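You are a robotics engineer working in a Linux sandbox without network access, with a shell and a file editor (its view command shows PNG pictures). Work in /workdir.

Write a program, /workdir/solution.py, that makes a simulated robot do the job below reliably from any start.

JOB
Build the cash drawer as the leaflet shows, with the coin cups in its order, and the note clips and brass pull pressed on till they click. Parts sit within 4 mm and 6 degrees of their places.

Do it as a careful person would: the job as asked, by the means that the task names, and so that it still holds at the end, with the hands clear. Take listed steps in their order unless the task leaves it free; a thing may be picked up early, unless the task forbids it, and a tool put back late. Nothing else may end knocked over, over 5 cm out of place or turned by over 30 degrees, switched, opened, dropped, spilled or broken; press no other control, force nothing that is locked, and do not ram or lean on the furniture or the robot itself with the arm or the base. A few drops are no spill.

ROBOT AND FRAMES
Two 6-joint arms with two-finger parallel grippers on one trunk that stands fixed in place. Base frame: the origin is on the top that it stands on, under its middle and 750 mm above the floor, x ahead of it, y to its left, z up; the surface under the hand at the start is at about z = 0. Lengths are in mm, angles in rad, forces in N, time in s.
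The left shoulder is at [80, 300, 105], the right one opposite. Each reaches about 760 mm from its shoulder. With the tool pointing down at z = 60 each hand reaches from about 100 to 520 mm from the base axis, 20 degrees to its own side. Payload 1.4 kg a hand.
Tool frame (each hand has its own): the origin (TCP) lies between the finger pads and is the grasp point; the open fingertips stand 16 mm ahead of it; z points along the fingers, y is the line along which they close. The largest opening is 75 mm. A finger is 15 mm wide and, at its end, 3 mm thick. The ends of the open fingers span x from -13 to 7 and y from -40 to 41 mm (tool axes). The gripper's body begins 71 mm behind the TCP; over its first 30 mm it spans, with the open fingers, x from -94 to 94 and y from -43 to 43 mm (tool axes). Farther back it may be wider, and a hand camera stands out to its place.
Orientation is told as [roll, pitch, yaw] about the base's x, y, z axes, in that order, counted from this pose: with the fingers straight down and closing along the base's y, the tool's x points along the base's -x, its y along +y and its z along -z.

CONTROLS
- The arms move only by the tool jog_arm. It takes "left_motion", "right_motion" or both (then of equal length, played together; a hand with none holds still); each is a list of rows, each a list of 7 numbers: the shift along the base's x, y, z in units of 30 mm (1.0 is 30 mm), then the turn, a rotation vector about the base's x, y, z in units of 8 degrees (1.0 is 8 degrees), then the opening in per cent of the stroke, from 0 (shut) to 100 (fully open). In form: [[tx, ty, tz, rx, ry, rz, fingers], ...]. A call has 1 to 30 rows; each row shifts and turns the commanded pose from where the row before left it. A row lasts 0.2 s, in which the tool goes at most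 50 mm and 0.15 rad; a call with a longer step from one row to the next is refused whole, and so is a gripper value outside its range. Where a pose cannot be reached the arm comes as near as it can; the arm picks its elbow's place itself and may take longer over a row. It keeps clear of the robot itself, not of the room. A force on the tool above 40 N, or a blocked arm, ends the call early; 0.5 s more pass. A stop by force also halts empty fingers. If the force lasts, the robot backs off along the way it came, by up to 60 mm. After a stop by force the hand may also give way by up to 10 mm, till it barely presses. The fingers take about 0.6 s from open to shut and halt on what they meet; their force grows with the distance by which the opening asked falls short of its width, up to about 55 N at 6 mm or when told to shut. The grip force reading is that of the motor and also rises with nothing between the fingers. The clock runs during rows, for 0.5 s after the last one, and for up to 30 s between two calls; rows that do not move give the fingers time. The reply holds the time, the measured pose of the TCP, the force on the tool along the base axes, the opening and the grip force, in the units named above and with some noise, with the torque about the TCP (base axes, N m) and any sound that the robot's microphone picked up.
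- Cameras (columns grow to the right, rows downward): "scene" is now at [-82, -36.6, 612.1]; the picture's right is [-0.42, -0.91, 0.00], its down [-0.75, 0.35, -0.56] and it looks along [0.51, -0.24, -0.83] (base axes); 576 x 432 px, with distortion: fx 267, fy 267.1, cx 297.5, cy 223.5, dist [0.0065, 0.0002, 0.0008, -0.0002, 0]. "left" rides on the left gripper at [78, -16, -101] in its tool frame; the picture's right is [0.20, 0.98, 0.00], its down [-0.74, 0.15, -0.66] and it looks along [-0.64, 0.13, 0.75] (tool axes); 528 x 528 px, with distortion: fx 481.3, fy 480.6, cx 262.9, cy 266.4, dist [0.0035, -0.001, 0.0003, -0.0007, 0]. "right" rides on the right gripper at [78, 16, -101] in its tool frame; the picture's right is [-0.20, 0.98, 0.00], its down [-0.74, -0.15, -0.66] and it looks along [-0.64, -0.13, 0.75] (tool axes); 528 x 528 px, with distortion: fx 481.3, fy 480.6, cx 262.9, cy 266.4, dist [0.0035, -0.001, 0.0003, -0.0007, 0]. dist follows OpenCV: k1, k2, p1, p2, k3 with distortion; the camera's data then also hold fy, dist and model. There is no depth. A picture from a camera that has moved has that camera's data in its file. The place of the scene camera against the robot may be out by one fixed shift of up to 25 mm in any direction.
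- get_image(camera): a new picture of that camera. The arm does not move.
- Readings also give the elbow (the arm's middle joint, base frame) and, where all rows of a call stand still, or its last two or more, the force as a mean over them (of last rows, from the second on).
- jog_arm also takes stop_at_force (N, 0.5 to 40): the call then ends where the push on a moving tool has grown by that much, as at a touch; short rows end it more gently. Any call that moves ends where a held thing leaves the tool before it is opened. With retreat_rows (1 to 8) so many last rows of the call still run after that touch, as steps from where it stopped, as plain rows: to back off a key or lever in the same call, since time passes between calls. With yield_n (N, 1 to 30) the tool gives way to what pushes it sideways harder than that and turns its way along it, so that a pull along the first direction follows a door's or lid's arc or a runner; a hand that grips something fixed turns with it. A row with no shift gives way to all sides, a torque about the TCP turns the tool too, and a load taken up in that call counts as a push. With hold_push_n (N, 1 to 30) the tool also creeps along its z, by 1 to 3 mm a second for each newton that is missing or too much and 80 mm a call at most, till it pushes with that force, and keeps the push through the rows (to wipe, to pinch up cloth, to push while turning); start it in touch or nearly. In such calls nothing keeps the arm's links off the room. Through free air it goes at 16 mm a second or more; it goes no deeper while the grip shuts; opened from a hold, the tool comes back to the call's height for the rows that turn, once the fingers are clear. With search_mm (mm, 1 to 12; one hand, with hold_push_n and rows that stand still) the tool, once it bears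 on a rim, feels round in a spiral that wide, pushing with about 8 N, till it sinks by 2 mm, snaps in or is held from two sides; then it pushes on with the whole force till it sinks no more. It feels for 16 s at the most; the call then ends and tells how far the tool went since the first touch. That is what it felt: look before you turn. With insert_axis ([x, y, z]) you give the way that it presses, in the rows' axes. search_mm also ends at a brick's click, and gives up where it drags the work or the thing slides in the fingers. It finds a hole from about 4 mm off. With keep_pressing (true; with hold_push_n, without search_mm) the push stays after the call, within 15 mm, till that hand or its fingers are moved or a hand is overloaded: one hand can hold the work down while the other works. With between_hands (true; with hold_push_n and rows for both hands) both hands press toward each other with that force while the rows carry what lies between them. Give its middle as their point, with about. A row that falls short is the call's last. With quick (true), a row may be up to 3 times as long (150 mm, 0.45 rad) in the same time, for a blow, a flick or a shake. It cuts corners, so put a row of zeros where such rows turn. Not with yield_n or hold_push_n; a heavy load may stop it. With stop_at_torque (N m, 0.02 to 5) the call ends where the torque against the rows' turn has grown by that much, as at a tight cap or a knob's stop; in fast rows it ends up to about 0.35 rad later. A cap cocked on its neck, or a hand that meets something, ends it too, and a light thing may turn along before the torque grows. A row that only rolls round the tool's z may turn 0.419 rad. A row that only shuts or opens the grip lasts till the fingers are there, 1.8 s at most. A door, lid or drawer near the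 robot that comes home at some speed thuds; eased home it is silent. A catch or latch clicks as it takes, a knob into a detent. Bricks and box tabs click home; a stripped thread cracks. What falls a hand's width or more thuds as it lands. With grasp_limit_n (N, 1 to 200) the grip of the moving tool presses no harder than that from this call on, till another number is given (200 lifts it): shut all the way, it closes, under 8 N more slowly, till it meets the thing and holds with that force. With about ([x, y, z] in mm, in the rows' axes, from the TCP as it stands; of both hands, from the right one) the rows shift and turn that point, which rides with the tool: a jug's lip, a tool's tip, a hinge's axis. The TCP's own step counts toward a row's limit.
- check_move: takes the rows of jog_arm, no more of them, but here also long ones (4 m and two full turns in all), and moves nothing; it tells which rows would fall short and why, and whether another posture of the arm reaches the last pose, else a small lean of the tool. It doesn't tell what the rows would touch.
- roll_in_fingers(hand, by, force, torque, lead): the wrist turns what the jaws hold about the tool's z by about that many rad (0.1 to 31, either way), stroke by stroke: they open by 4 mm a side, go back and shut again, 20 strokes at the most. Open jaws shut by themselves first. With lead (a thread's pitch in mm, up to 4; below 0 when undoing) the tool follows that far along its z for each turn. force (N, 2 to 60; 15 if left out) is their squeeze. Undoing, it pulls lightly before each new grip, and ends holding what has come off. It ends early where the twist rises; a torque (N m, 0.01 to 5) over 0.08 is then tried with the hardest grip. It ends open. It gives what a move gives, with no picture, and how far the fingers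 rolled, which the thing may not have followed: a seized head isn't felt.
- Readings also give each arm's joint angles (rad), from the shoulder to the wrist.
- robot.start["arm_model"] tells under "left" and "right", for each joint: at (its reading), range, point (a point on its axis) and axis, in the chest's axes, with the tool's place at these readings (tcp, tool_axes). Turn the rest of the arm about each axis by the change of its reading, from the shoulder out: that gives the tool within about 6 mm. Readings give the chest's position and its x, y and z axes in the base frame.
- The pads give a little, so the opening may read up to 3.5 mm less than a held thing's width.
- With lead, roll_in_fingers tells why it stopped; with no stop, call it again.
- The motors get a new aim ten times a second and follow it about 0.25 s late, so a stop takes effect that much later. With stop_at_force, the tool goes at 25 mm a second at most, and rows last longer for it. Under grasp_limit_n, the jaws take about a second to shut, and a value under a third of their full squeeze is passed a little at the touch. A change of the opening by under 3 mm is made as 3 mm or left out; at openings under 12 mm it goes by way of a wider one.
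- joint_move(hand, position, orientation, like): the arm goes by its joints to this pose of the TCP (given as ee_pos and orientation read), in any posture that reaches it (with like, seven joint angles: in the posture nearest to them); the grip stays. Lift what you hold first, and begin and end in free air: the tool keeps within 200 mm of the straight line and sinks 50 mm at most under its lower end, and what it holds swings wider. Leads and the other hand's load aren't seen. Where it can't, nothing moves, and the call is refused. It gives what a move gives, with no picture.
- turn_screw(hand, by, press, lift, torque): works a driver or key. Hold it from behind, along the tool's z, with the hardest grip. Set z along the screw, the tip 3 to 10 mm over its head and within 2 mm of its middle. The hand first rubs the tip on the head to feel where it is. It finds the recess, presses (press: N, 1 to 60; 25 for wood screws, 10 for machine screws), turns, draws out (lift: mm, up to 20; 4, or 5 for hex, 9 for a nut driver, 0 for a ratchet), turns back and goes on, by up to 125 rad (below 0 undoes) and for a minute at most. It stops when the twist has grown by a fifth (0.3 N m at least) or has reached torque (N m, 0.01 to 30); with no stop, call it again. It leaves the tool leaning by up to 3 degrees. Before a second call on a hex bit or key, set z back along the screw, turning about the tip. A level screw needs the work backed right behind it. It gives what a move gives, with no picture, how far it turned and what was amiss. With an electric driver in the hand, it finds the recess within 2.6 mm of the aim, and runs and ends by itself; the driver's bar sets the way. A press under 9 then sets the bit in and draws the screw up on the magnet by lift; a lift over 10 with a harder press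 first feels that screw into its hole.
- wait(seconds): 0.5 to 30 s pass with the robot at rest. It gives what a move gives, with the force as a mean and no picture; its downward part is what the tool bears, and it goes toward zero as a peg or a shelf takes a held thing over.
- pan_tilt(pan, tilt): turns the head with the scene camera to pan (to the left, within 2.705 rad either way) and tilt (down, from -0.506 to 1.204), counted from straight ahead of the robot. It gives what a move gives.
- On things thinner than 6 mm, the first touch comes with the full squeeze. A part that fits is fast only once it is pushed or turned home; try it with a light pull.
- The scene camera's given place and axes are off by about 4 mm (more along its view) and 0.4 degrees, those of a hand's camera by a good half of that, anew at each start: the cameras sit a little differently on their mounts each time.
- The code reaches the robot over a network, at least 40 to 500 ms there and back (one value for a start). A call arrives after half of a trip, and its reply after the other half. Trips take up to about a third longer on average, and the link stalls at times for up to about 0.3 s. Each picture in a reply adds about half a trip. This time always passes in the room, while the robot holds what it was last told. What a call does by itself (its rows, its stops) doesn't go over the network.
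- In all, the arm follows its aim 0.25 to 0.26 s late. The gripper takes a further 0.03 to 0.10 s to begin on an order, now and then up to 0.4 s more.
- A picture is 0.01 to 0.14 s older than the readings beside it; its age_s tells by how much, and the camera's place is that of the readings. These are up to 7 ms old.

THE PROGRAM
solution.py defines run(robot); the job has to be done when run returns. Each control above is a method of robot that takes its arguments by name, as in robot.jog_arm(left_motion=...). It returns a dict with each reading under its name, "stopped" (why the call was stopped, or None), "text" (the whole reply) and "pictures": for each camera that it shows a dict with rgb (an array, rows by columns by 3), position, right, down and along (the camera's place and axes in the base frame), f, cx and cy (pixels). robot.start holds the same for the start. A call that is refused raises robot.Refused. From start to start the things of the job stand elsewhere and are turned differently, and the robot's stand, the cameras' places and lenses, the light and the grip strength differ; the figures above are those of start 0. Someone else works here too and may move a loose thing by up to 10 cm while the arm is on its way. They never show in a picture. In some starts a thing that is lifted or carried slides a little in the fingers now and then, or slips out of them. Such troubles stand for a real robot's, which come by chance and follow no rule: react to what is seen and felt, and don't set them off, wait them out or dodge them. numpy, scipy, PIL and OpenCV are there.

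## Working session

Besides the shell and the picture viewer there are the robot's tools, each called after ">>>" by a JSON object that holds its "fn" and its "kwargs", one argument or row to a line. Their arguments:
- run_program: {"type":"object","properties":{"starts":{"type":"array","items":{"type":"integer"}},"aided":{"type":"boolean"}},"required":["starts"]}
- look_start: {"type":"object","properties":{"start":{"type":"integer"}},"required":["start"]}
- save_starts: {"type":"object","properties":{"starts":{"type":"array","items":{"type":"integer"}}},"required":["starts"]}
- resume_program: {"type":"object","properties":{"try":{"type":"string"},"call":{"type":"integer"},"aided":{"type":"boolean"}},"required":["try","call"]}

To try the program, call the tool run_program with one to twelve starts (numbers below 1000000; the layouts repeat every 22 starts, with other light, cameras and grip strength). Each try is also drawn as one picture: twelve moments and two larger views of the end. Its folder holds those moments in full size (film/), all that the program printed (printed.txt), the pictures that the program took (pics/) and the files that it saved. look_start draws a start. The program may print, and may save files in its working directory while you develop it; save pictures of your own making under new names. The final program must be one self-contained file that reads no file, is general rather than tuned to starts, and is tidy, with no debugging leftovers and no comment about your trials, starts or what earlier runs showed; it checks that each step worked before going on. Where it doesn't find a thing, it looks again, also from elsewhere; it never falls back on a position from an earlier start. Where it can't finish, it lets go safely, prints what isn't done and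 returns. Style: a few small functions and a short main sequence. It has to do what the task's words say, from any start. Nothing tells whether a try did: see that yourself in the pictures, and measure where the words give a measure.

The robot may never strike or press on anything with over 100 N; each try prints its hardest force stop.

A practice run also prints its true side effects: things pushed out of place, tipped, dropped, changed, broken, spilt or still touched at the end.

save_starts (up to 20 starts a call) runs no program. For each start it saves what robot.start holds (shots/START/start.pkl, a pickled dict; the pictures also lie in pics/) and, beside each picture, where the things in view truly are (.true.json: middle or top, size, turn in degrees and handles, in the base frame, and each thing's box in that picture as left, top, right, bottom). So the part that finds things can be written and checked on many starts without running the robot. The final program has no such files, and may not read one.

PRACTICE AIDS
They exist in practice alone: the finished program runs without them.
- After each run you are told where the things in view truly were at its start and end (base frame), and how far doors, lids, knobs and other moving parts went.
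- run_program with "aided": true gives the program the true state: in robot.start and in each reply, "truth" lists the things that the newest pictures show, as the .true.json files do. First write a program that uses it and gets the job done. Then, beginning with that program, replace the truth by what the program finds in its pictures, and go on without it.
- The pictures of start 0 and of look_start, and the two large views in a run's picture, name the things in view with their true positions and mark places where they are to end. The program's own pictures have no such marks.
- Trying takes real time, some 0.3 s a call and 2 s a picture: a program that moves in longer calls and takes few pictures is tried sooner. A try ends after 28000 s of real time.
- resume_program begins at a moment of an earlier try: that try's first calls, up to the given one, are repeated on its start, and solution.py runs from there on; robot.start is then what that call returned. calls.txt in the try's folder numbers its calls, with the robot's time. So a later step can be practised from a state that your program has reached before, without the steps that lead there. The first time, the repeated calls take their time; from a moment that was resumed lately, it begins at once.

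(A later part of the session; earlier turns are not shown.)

```bash
cd /workdir; cat src/h_handling.py
```

```text
# ---------------------------------------------------------------- handling

PECKS = np.array([[np.cos(a), np.sin(a)] for a in np.arange(6) * np.pi / 3])
PECKS = np.r_[PECKS, PECKS[:, ::-1] * 1.75, [[0, 2.8], [0, -2.8], [2.1, 0], [-2.1, 0]]]
SEAT = 5  # a part that is blocked no higher than this is on its seat


def hold(arm, part, grasp):
    """Makes the part ride in the hand, square between the pads."""
    error = to_twist(inv(arm.pose) @ part.pose @ grasp.pose) * [1, 0, 1, 0, 1, 0]
    local = from_twist(error) @ inv(grasp.pose)
    part.put(local, spread([1.5, 0.3, 1.5, 0.7, 1.5, 0.5], inv(local)), arm)
    arm.load, part.sure, part.clicked = part, False, False


def stand_off(world, arm, tool, least):
    """A tool pose drawn back at least so far, and till the fingers can open wide."""
    poses = tool @ np.array([pose(z=-least - more) for more in range(0, 51, 10)])
    q = arm.solve(poses, lever=60)[0]
    return poses[np.min([world.room(arm, q, opening) for opening in (35, 55, 75)], 0).clip(max=4).argmax()]


def come_over(world, arm, part, tool):
    """Brings the hand to just short of a pose on the part, and makes sure that the part is still there."""
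    world.travel(arm, arm.solve(stand_off(world, arm, part.pose @ tool, 55), lever=60)[0])
    for _ in range(3):
        before = part.pose @ tool
        if not sees(world, world.snap(arm), part):
            raise Trouble('it is not where it was')
        if norm(to_twist(inv(before) @ part.pose @ tool) * [1, 1, 1, 60, 60, 60]) < 6:
            break
        arm.line(stand_off(world, arm, part.pose @ tool, 50))
    arm.line(stand_off(world, arm, part.pose @ tool, 30), 10, free=True)
    if not sees(world, world.snap(arm), part):
        raise Trouble('it is not where it was')


def grab(world, arm, part, grasp, skew=SKEWS[0]):
    """Shuts a hand on the part. The grasp stays on the part's list of failed ones till the caller strikes it off."""
    tool = grasp.pose @ skew
    part.failed.append((arm, grasp))
    come_over(world, arm, part, tool)
    arm.open(grasp.width + PLAY_ROOM)
    arm.settle(stand_off(world, arm, part.pose @ tool, 30), 2.5)
    arm.line(part.pose @ tool, 10, free=True)
    arm.settle(part.pose @ tool)
    if norm((inv(part.pose @ tool) @ arm.pose)[:3, 3]) > 5:
        raise Trouble('the hand does not get to it')
    arm.open(0, grasp.squeeze)
    arm.grasp = grasp
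    if not arm.grips():
        raise Trouble(f'the fingers shut to {arm.width} mm')
    hold(arm, part, grasp)


def pick(world, part, leg):
    """Takes the part and lifts it, right out of the drawer if it is in there. If it slides to the fingertips, it is put back."""
    arm, off, place = leg.arm, astray(world, part).mean(0), part.pose
    grab(world, arm, part, leg.grasp, leg.skew)
    arm.line(pose(z=max(28, (part.kind.entry + 10 - off[2]) * (norm(off[:2]) < 10))) @ arm.pose, 10, free=True)
    look_at_load(world, arm)
    if (part.local @ leg.grasp.pose)[2, 3] > 16:
        lower(world, arm, place)
        raise Trouble('it slid in the fingers')
    part.failed.pop()


def pass_over(world, giver, wanted):
    """Hands the load to the other arm, in the cheapest grasp that it can reach; `wanted` holds what each will cost later."""
    part = giver.load
    costs = passing_costs(part.kind)[giver.grasp.number] + wanted
    for grasp in sorted(itertools.compress(part.kind.grasps, costs < np.inf), key=lambda grasp: costs[grasp.number]):
        angles = meeting(world, giver, inv(part.local), grasp)
        if angles is not None:
            world.travel(giver, angles)
            grab(world, giver.other, part, grasp)
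            release(world, giver)
            look_at_load(world, giver.other)
            return part.failed.pop()
    raise Trouble('the hands cannot meet')


def release(world, arm, force=0, back=60):
    """Opens the hand, while it bears down with a force, and backs it away."""
    arm.load = None
    arm.push(force)
    arm.open(arm.width + PLAY_ROOM)
    arm.line(stand_off(world, arm, arm.pose, back), 12, free=True)
    arm.open(75)


def look_at_load(world, arm):
    """Measures how the held part lies in the fingers. That it has slid or swung is believed only if that clearly fits better."""
    part, view, kalman = arm.load, world.snap(arm), world.kalman
    world.orient(view)
    x, cov, best = kalman.x, kalman.cov, None
    for slide, twist in (0.3, 0.1), (4, 0.1), (10, 6):
        kalman.x, kalman.cov = x, cov.copy()
        part.doubt(spread([slide, 0, slide, twist, slide, twist], inv(part.local)))
        share, weight = fit(view, [part])[part]
        if best is None or share > best.share + 0.025 and weight > 8:
            best = SimpleNamespace(share=share, weight=weight, state=(kalman.x, kalman.cov))
        if best.weight < 8 or slide > 1 and best.share > 0.7:
            break
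    kalman.x, kalman.cov = best.state
    if best.share < 0.5 and best.weight > 8:
        raise Trouble('it does not show in the hand')


def lower(world, arm, place):
    """Lowers the held part onto a place just under it, lets go and looks at it."""
    part = arm.load
    arm.line(pose(z=-7) @ place @ inv(part.local), 5)
    error = to_twist(part.pose @ inv(place) @ pose(*place[:2, 3]))
    part.lay(pose(*error[:2], yaw=np.degrees(error[5])) @ pose(*-place[:2, 3]) @ place, [3, 3, 0.3, 0.3, 0.3, 3])
    release(world, arm)
    part.sure, part.failed = sees(world, world.snap(arm), part), []


def set_down(world, arm, place):
    world.travel(arm, arm.solve(pose(z=25) @ place @ inv(arm.load.local), lever=60)[0])
    look_at_load(world, arm)
    lower(world, arm, place)


def aim(world, part, x, y, z, roll=0):
    """The tool pose that holds the part so far off its place."""
    return world.case.pose @ part.goal @ pose(x, y, z, roll) @ inv(part.local)


def astray(world, part):
    """How far the part's corners are off their places, along the case's axes."""
    return apply(inv(world.case.pose) @ part.pose, part.shape.corners) - apply(part.goal, part.shape.corners)


def offset(world, part):
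    """How far the part is off its place: across on average, and upward at its highest corner."""
    off = astray(world, part)
    return np.r_[off[:, :2].mean(0), off[:, 2].max()]


def step_down(world, arm, spot, depth=9):
    """Tries to lower the held part, level, by a step. Boards swing easily, so they are watched all the way."""
    part, before = arm.load, offset(world, arm.load)
    arm.line(aim(world, part, *spot - 0.6 * np.clip(before[:2] - spot, -1.5, 1.5), before[2] - depth), 3)
    if part in world.boards or offset(world, part)[2] > before[2] - depth + 4:
        look_at_load(world, arm)
    return offset(world, part)


def peck(world, arm, spot, height):
    """Lifts the held part off what blocks it at a height, and lowers it again at another spot."""
    over = aim(world, arm.load, *spot, height + 2.5)
    arm.line(over, 3)
    arm.settle(over, 0.7)
    return step_down(world, arm, spot, offset(world, arm.load)[2] - height + 7)


def downhill(world, part):
    """A step towards the lower side of a part that is held up at the other."""
    return np.clip((inv(world.case.pose) @ part.pose)[:2, 2] * np.ptp(part.shape.corners, axis=0)[:2] / 2, -3, 3)


def has_swung(arm):
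    return turn_between(inv(arm.grasp.pose), arm.load.local) > 16


def work_in(world, arm, until=-np.inf):
    """Lowers the held part, and feels about for the way on wherever it is blocked. Returns the height reached."""
    part, shift = arm.load, np.zeros(2)
    height = offset(world, part)[2]
    while height > until:
        way = np.array([part.kind.slack[int(height < part.kind.entry - 8)], 0])
        off, shift = step_down(world, arm, way + shift), shift * 0.6
        if off[2] > height - 3:
            pecks = PECKS * part.kind.stride
            height, pecks = off[2], list(pecks[np.argsort(norm(pecks - downhill(world, part)))])
            off = step_down(world, arm, off[:2], 11) if height > SEAT else off
            while off[2] > height - 3:
                if off[2] < SEAT or not pecks or has_swung(arm):
                    return off[2]
                off = peck(world, arm, way + shift + pecks.pop(0), height)
            shift = off[:2] - way
        height = off[2]
    return height


def wedge_in(world, arm):
    """Dips one bottom edge of a held cup beside its neighbour, if it has one, and shoves that aside with it."""
    part = arm.load
    side = sum(np.sign(gap) for gap in [cup.goal[1, 3] - part.goal[1, 3] for cup in world.cups if cup.fitted] if abs(gap) < 45)
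    if not side or work_in(world, arm, 52) > 52:
        return
    for roll in 12, 8:
        steps = (-4, 42, roll), (-4, 29, roll), (4, 29, roll), (-1, 19, 0)
        tools = np.array([aim(world, part, CUP.slack[1], side * y, z, -side * lean) for y, z, lean in steps])
        q, miss = arm.solve(tools, arm.q)
        if miss.max() < 1 and world.room(arm, q, but=[part]).min() > 2:
            for tool in tools:
                arm.line(tool, 3)
            return


def press(arm):
    """Presses down ever harder, till something clicks."""
    with suppress(Stopped):
        for force in range(8, 41, 4):
            if not arm.clicked:
                arm.push(force)


def line_up(world, arm):
    """Holds the part just over its way in."""
    part = arm.load
    for height in 20, 8:
        arm.line(aim(world, part, part.kind.slack[0], 0, part.kind.entry + height), 4, free=True)
        look_at_load(world, arm)
    arm.settle(aim(world, part, part.kind.slack[0], 0, part.kind.entry + 7), 1.0)


def fit_in(world, arm):
    """Works the held part into its place in the case, lets go and looks at it.

    A board that has swung in the fingers, but is well inside its slots, is left to slide down by itself.
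    """
    part, arm.clicked = arm.load, False
    world.travel(arm, arm.solve(aim(world, part, 0, 0, part.kind.entry + 28), lever=60)[0])
    for last_try in False, False, True:
        line_up(world, arm)
        if part.kind is CUP:
            wedge_in(world, arm)
        height = work_in(world, arm)
        inside = height < SEAT or has_swung(arm) and part in world.boards and height < part.kind.entry - 10
        if inside and norm(offset(world, part)[:2]) < 6:
            break
        if last_try or has_swung(arm):
            raise Trouble('it does not go in')
    if part.kind.clicks:
        press(arm)
    world.case.doubt(spread([0.6, 0.6, 0, 0, 0, 0.2]))
    part.put(part.goal, spread([3, 3, max(1, height / 2), 0.5, 0.5, 0.5]), world.case)
    release(world, arm, 9 * part.kind.clicks)
    part.clicked = arm.clicked
    part.sure = sees(world, world.snap(arm), part) and is_seated(world, part)


def is_seated(world, part):
    """Whether the part is seen at its place; heights are seen less well than the rest."""
    return norm(astray(world, part) * [1, 1, 0.7]).max() < 4 + 2 * part.clicked


def put_away(world, arm):
    """Lifts what a hand holds clear of the drawer and sets it down: on the table, else across the case's walls."""
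    part = arm.load
    places, held = list(free_places(world, part, 60)), skewed(arm.grasp, inv(part.local @ arm.grasp.pose))
    costs = [spot_costs(world, part, place, [held])[world.arms.index(arm), 0] for place in places]
    if part.kind in (BACK, RAIL, FRONT):
        places.append(world.case.pose @ pose(-0.25 * part.goal[0, 3], 0, part.kind.entry) @ part.goal)
        costs.append(99)
    if min(costs, default=np.inf) == np.inf:
        raise Trouble('there is no room to put it down')
    arm.line(pose(z=np.clip(80 - apply(part.pose, part.shape.corners)[:, 2].min(), 0, 75)) @ arm.pose, 6)
    set_down(world, arm, places[np.argmin(costs)])


def recover(world, part):
    """Frees the hands after a mishap, an empty one first."""
    for arm in sorted(world.arms, key=lambda arm: arm.load is not None):
        if arm.load:
            with suppress(Trouble):
                arm.push()
                put_away(world, arm)
        if arm.load:
            arm.load.lay(arm.load.pose, [10, 10, 10, 5, 5, 5])
        if arm.load or not world.is_parked(arm):
            with suppress(Trouble):
                release(world, arm, back=50 * (arm.pose[2, 3] < 100 or arm.other.load is not None))
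    part.sure = False
```

```bash
cd /workdir; cat src/c_arm.py
```

```text
# ---------------------------------------------------------------- the filter

class Filter:
    """Kalman filter over small corrections to all poses and calibrations."""

    SIZE = 192

    def __init__(self):
        self.x, self.cov, self.used = np.zeros(self.SIZE), np.zeros((self.SIZE, self.SIZE)), 0

    def add(self, sigma):
        slots = slice(self.used, self.used + len(sigma))
        self.used = slots.stop
        self.reset(slots, np.diag(np.square(sigma)))
        return slots

    def reset(self, slots, cov):
        self.x[slots] = self.cov[slots] = self.cov[:, slots] = 0
        self.cov[slots, slots] = cov

    def observe(self, slope, error, sigma):
        """Takes in that a quantity, which depends on the state by `slope`, is `error` more than was thought."""
        link = self.cov @ slope
        gain = link / (slope @ link + sigma ** 2)
        self.x, self.cov = self.x + gain * error, self.cov - np.outer(gain, link)

    def fade(self, slots, keep, sigma):
        """Lets a passing error forget its past."""
        self.x[slots] *= keep
        self.cov[slots] *= keep
        self.cov[:, slots] *= keep
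        self.cov[slots, slots] += np.eye(slots.stop - slots.start) * sigma ** 2 * (1 - keep ** 2)


def spread(sigma, about=np.eye(4)):
    """Covariance of a pose from doubts (mm, degrees) along the axes of a frame that rides on it."""
    A = adjoint(about) * np.r_[sigma[:3], np.radians(sigma[3:])]
    return A @ A.T


class Node:
    """An estimated pose, in the world or on a parent."""

    def __init__(self, kalman):
        self.kalman, self.slots = kalman, kalman.add(np.zeros(6))
        self.base, self.parent = np.eye(4), None

    def put(self, local, cov, parent=None):
        self.base, self.parent = local, parent
        self.kalman.reset(self.slots, cov)
        return self

    def doubt(self, cov):
        self.kalman.cov[self.slots, self.slots] += cov

    @property
    def local(self):
        return self.base @ from_twist(self.kalman.x[self.slots])

    @property
    def pose(self):
        return self.parent.pose @ self.local if self.parent else self.local

    def jacobian(self):
        J = adjoint(inv(self.local)) @ self.parent.jacobian() if self.parent else np.zeros((6, Filter.SIZE))
        J[:, self.slots] += np.eye(6)
        return J


# ---------------------------------------------------------------- the arms

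JOINTS = [0, 1, 3, 4, 5, 6]
STIFFNESS = np.array([80, 80, 80, 10, 10, 10]) * 1000.0
PLAY = 0.0025
ORIGIN = SimpleNamespace(pose=np.eye(4))


def picture_pose(picture):
    u, _, v = np.linalg.svd(np.array([picture[key] for key in ('right', 'down', 'along')], float).T)
    T = pose(*picture['position'])
    T[:3, :3] = u @ v
    return T


class Arm:
    """Kinematics, calibration and motion of one arm. `q` is read, `command` is what was asked."""

    def __init__(self, robot, side, kalman):
        self.robot, self.side, self.kalman = robot, side, kalman
        model, chest = robot.start['arm_model'][side], np.array(robot.start['chest position'])
        self.home, self.limits, axes, points = (np.array(model[key])[JOINTS] for key in ('at', 'range', 'axis', 'point'))
        self.limits += np.outer([0.012] * 5 + [0.035], [1, -1])  # the robot shifts an aim that is at a joint's end
        self.limits[2, 0] = 0.45  # a straighter elbow loses control of the reach
        self.axes, self.points = axes / norm(axes)[:, None], points + chest
        self.column = Shape([rod(self.points[0] * [1, 1, 0], self.points[0] * [1, 1, 0] + [0, 0, 415], 55)])
        self.screws = np.zeros((6, 4, 4))
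        for screw, axis, point in zip(self.screws, self.axes, self.points):
            screw[:3] = np.c_[skew(axis), np.cross(point, axis)]
        self.tool = pose(*(model['tcp'] + chest))
        self.tool[:3, :3] = Rotation.from_matrix(np.transpose(model['tool_axes'])).as_matrix()
        self.usual = np.array([0, 0.3, 1.5, 1.25, 1.57, 0])
        self.shift, self.offset, self.scale, self.play = (kalman.add(np.zeros(n)) for n in (3, 6, 6, 6))
        self.forget()
        self.lags, self.sense = np.array([[0] * 6, [4, 14, 11, 11, 11, 10], [-5, -20, -16, -11, -11, -11]]) / 1000, np.zeros(6, int)
        self.q, self.load, self.grasp, self.other, self.clicked = self.home, None, None, None, False
        self.read(robot.start)
        self.command, self.grip, self.squeeze = self.q, min(100, self.width / 0.75), 200
        self.mount = inv(self.forward(self.q, raw=True)) @ picture_pose(robot.start['pictures'][side])
        self.camera = Node(kalman).put(self.mount, spread([1.5, 1.5, 2, 0.25, 0.25, 0.25]), self)

    def forget(self):
        """Starts the calibration afresh: the joints may be out by degrees, yet the tool by millimetres only."""
        link = np.eye(21)
        link[:3, 3:9] = -self.rates(self.usual, raw=True)[1][:3]
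        link *= [7, 7, 6, 0.02, 0.02, 0.03, 0.06, 0.05, 0.05, 0.004, 0.012, 0.008, 0.008, 0.004, 0.004] + [PLAY] * 6
        self.kalman.reset(slice(self.shift.start, self.play.stop), link @ link.T)

    def chain(self, q, raw=False):
        """Tool poses, joint axes and points on them; with the calibration unless raw."""
        x = self.kalman.x * (not raw)
        turn = q + x[self.offset] + x[self.play] + x[self.scale] * (q - self.usual) - self.home
        T, axes, points = pose(*x[self.shift]), [], []
        for j, screw in enumerate(self.screws):
            angle = turn[..., j, None, None]
            T = T @ (np.eye(4) + np.sin(angle) * screw + (1 - np.cos(angle)) * (screw @ screw))
            axes.append(T[..., :3, :3] @ self.axes[j])
            points.append(T[..., :3, :3] @ self.points[j] + T[..., :3, 3])
        return T @ self.tool, np.stack(axes, -2), np.stack(points, -2)

    def forward(self, q, raw=False):
        return self.chain(q, raw)[0]

    def rates(self, q, raw=False):
        """Tool poses, and the tool's speed and spin for each joint."""
        T, axes, points = self.chain(q, raw)
        return T, np.concatenate([np.cross(axes, T[..., None, :3, 3] - points), axes], -1).swapaxes(-1, -2)

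    @property
    def pose(self):
        return self.forward(self.q)

    def jacobian(self):
        T, rates = self.rates(self.q)
        J = np.zeros((6, Filter.SIZE))
        J[:3, self.shift] = np.eye(3)
        J[:, self.offset] = J[:, self.play] = rates
        J[:, self.scale] = rates * (self.q - self.usual)
        return np.kron(np.eye(2), T[:3, :3].T) @ J

    def first_guess(self, T):
        q = np.broadcast_to(self.usual, T.shape[:-2] + (6,)).copy()
        wrist = T[..., :3, 3] - 165 * T[..., :3, 2] - self.points[0]
        q[..., 0] = np.arctan2(wrist[..., 1], wrist[..., 0]) * self.axes[0, 2]
        R = inv(self.forward(q)) @ T
        twist = np.arctan2(R[..., 1, 0] - R[..., 0, 1], R[..., 0, 0] + R[..., 1, 1])
        q[..., 5] = twist * (self.axes[5] @ self.tool[:3, 2])
        return q

    def solve(self, T, q=None, margin=0.025, lever=200, raw=False):
        """Joint angles nearest to tool poses, and the miss in mm; a radian counts as `lever` mm."""
        q = self.first_guess(T) if q is None else np.broadcast_to(q, T.shape[:-2] + (6,))
        low, high = self.limits[:, 0] + margin, self.limits[:, 1] - margin
        for _ in range(16):
            now, J = self.rates(q, raw)
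            turn = np.cross(now[..., :3, :3], T[..., :3, :3], axis=-2).sum(-1) / 2
            error = np.concatenate([T[..., :3, 3] - now[..., :3, 3], turn * lever], -1)[..., None]
            J[..., 3:, :] *= lever
            free = np.ones(q.shape, bool)
            for _ in range(2):
                A = (J * free[..., None, :]).swapaxes(-1, -2)
                step = np.linalg.solve(A @ A.swapaxes(-1, -2) + np.eye(6) * lever ** 2 / 400, A @ error)[..., 0]
                free &= ~((q >= high) & (step > 0) | (q <= low) & (step < 0))
            q = np.clip(q + step / np.maximum(1, np.abs(step).max(-1, keepdims=True) / 0.45), low, high)
            if np.abs(step).max() < 1e-4:
                break
        miss = self.forward(q, raw) - T
        return q, np.sqrt((miss[..., :3, 3] ** 2).sum(-1) + (miss[..., :3, :3] ** 2).sum((-1, -2)) * lever ** 2 / 2)

    def read(self, reply):
        told = pose(*reply[self.side + '_ee_pos'], *np.degrees(reply[self.side + '_orientation'])) @ TOOL_DOWN
        q = self.solve(told, np.array(reply[self.side + '_joint angles'])[JOINTS], margin=-0.2, raw=True)[0]
        self.kalman.fade(self.play, np.exp(-np.abs(q - self.q).sum() / 1.2), PLAY)
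        self.q, self.width = q, reply[self.side + '_grip_width']
        self.force = np.array(reply[self.side + '_wrist_force'])

    def send(self, commands, **options):
        """Plays joint commands as rows, rounded as the robot rounds them, and listens for what clicks home or pops out."""
        for first in range(0, len(commands), 30):
            batch = np.clip(commands[first:first + 30], *self.limits.T)
            T = self.forward(np.vstack([self.command, batch]), raw=True)
            turns = Rotation.from_matrix(T[1:, :3, :3] @ T[:-1, :3, :3].swapaxes(1, 2)).as_rotvec(degrees=True)
            shifts, turns = np.diff(T[:, :3, 3].round(1), axis=0), np.diff(turns.cumsum(0).round(2), axis=0, prepend=0)
            rows = np.c_[shifts / 30, turns / 8, np.full(len(batch), self.grip)]
            try:
                reply = self.robot.jog_arm(**{self.side + '_motion': rows.tolist()}, **options)
            except self.robot.Refused as refusal:
                raise Trouble(f'a move was refused: {refusal}') from refusal
            self.read(reply)
            self.other.read(reply)
            self.command = self.q + self.lag(self.sense) if 'out of reach' in reply['text'] else batch[-1]
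            for sound in re.findall('click|snap|pop', reply['text']):
                self.clicked = sound != 'pop'
            if reply['stopped']:
                self.command = self.q
                raise Stopped(f'the {self.side} arm was stopped: {reply["stopped"]}')
            if self.load and not self.grips():
                raise Trouble('it slipped out of the fingers')

    def anchor(self, q):
        """Goes by the joints to angles close by, after which the robot's aim is known exactly."""
        T = self.forward(q, raw=True)
        turn = Rotation.from_matrix((T @ inv(TOOL_DOWN))[:3, :3]).as_euler('xyz')
        with suppress(self.robot.Refused):
            self.read(self.robot.joint_move(hand=self.side, position=T[:3, 3].tolist(), orientation=turn.tolist(),
                                            like=np.insert(q, 2, 0).tolist()))
            self.command = q

    def grips(self):
        """Whether the opening is that of the last grasp."""
        return max(1, self.grasp.width - 4) < self.width < self.grasp.width + 2

    def follow(self, way, speed=40, force=np.zeros(3), still=1, free=False):
        """Moves through joint angles, at most `speed` mm a row, leading each joint by its lag.

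        A move that is `free` of all touch has to arrive, and teaches the lags.
        """
        way = np.vstack([self.q, way])
        way = way[np.r_[True, norm(np.diff(way, axis=0))[:-1] > 0.002, True]]
        way = np.delete(way, -2, 0) if len(way) > 2 and norm(way[-1] - way[-2]) < 0.002 else way
        T = self.forward(way)
        steps = np.diff(way, axis=0)
        rows = np.maximum(norm(np.diff(T[:, :3, 3], axis=0)) / speed, norm(steps) / min(0.1, speed / 300))
        clock = np.r_[0, np.cumsum(rows + 1e-9)]
        count = int(clock[-1]) + 2
        share = np.arange(1, count + 1) / count
        ease = min(1.0, 2.5 / count) / (2 * np.pi)
        times = (share - ease * np.sin(2 * np.pi * share)) * clock[-1]
        path = np.array([np.interp(times, clock, angles) for angles in way.T]).T
        commands, force = [], force + [0, 0, self.load.kind.weight if self.load else 0]
        for q, step in zip(path, steps[np.clip(np.searchsorted(clock, times) - 1, 0, len(steps) - 1)]):
            self.sense = np.sign(step).astype(int) * (np.ptp(way, axis=0) > 0.002)
            commands.append(q + self.lag(self.sense) + self.rates(q)[1][:3].T @ force / STIFFNESS)
        self.send(self.evened(commands + commands[-1:] * still))
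        if free:
            miss = way[-1] - self.q
            if np.abs(miss).max() > 0.08:
                raise Trouble(f'the {self.side} arm was held back')
            self.lags[self.sense, range(6)] += 0.2 * np.clip(miss, -0.012, 0.012) * (steps[-3:].sum(0) * self.sense > 0.005)

    def push(self, force=0):
        """Bears down with a force from where the tool is; with none, it eases off."""
        self.follow([self.q], force=np.array([0, 0, -force]), still=2)

    def lag(self, sense):
        """How far each joint trails its command when it turns this way."""
        return self.lags[sense, range(6)]

    def evened(self, commands):
        """Halves steps that are too long for a row."""
        path = np.vstack([self.command, commands])
        while True:
            T = self.forward(path, raw=True)
            shifts, turns = norm(np.diff(T[:, :3, 3], axis=0)), np.linalg.norm(np.diff(T[:, :3, :3], axis=0), axis=(1, 2)) / np.sqrt(2)
            k = np.nonzero((shifts > 48) | (turns > 0.14) | (norm(np.diff(path, axis=0)) > 0.3))[0]
            if not len(k):
                return path[1:]
            path = np.insert(path, k + 1, (path[k] + path[k + 1]) / 2, axis=0)

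    def line(self, T, speed=20, **options):
        """Moves the tool straight to a pose, or as near as the joints allow."""
        start = self.pose
        shift, turn = T[:3, 3] - start[:3, 3], to_twist(inv(start) @ T)[3:]
        share = np.linspace(0, 1, int(max(norm(shift) / 12, norm(turn) / 0.1)) + 2)[1:, None]
        poses = start @ from_twist(share * np.r_[0, 0, 0, turn])
        poses[:, :3, 3] += share * shift
        self.follow(self.solve(poses, self.q, margin=0.012, lever=100)[0], speed, **options)

    def settle(self, T, within=1.5, tries=3):
        """Nudges the joints till the tool reads as at the pose."""
        goal = self.solve(T, self.q, margin=0.012, lever=100)[0]
        for _ in range(tries):
            error = np.clip(goal - self.q, -0.04, 0.04)
            if norm(self.rates(self.q)[1] @ error * [1, 1, 0.6, 100, 100, 100]) < within:
                return
            sense = np.sign(error).astype(int) * (np.abs(error) > 0.002)
            lead = np.where(sense == self.sense, np.clip(self.command - self.q, -0.04, 0.04), self.lag(sense))
            command = np.where(sense, self.q + 0.8 * error + lead, self.command)
            self.sense = np.where(sense, sense, self.sense)
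            self.send(self.evened([(self.command + command) / 2, command]))

    def open(self, width, squeeze=200):
        """Sets the opening in mm and the limit of the grip's force, and waits for the fingers."""
        options = {} if squeeze == self.squeeze else {'grasp_limit_n': squeeze}
        self.grip, self.squeeze = float(np.clip(width / 0.75, 0, 100)), squeeze
        self.send([self.command] * 3, **options)

    def links(self, q):
        """Shoulder, elbow, the forearm's end and the wrist. The calibration shifts the hand, but not the shoulder."""
        return self.chain(q)[2][..., 1:5, :] - np.outer([1, 0.5, 0, 0], self.kalman.x[self.shift])

    def solids(self):
        """The arm as it stands, as (node, shape) pairs."""
        joints = self.links(self.q)
        rods = [rod(a - (b - a) * 30 / norm(b - a), b + (b - a) * 30 / norm(b - a), 45) for a, b in zip(joints, joints[1:])]
        foot = rod(self.points[0] * [1, 1, 0], self.points[0] + [0, 0, 80], 55)
        return [(ORIGIN, Shape(rods + [foot])), (self, HAND), (self, finger_shape(round(self.width), 1.5))]
```

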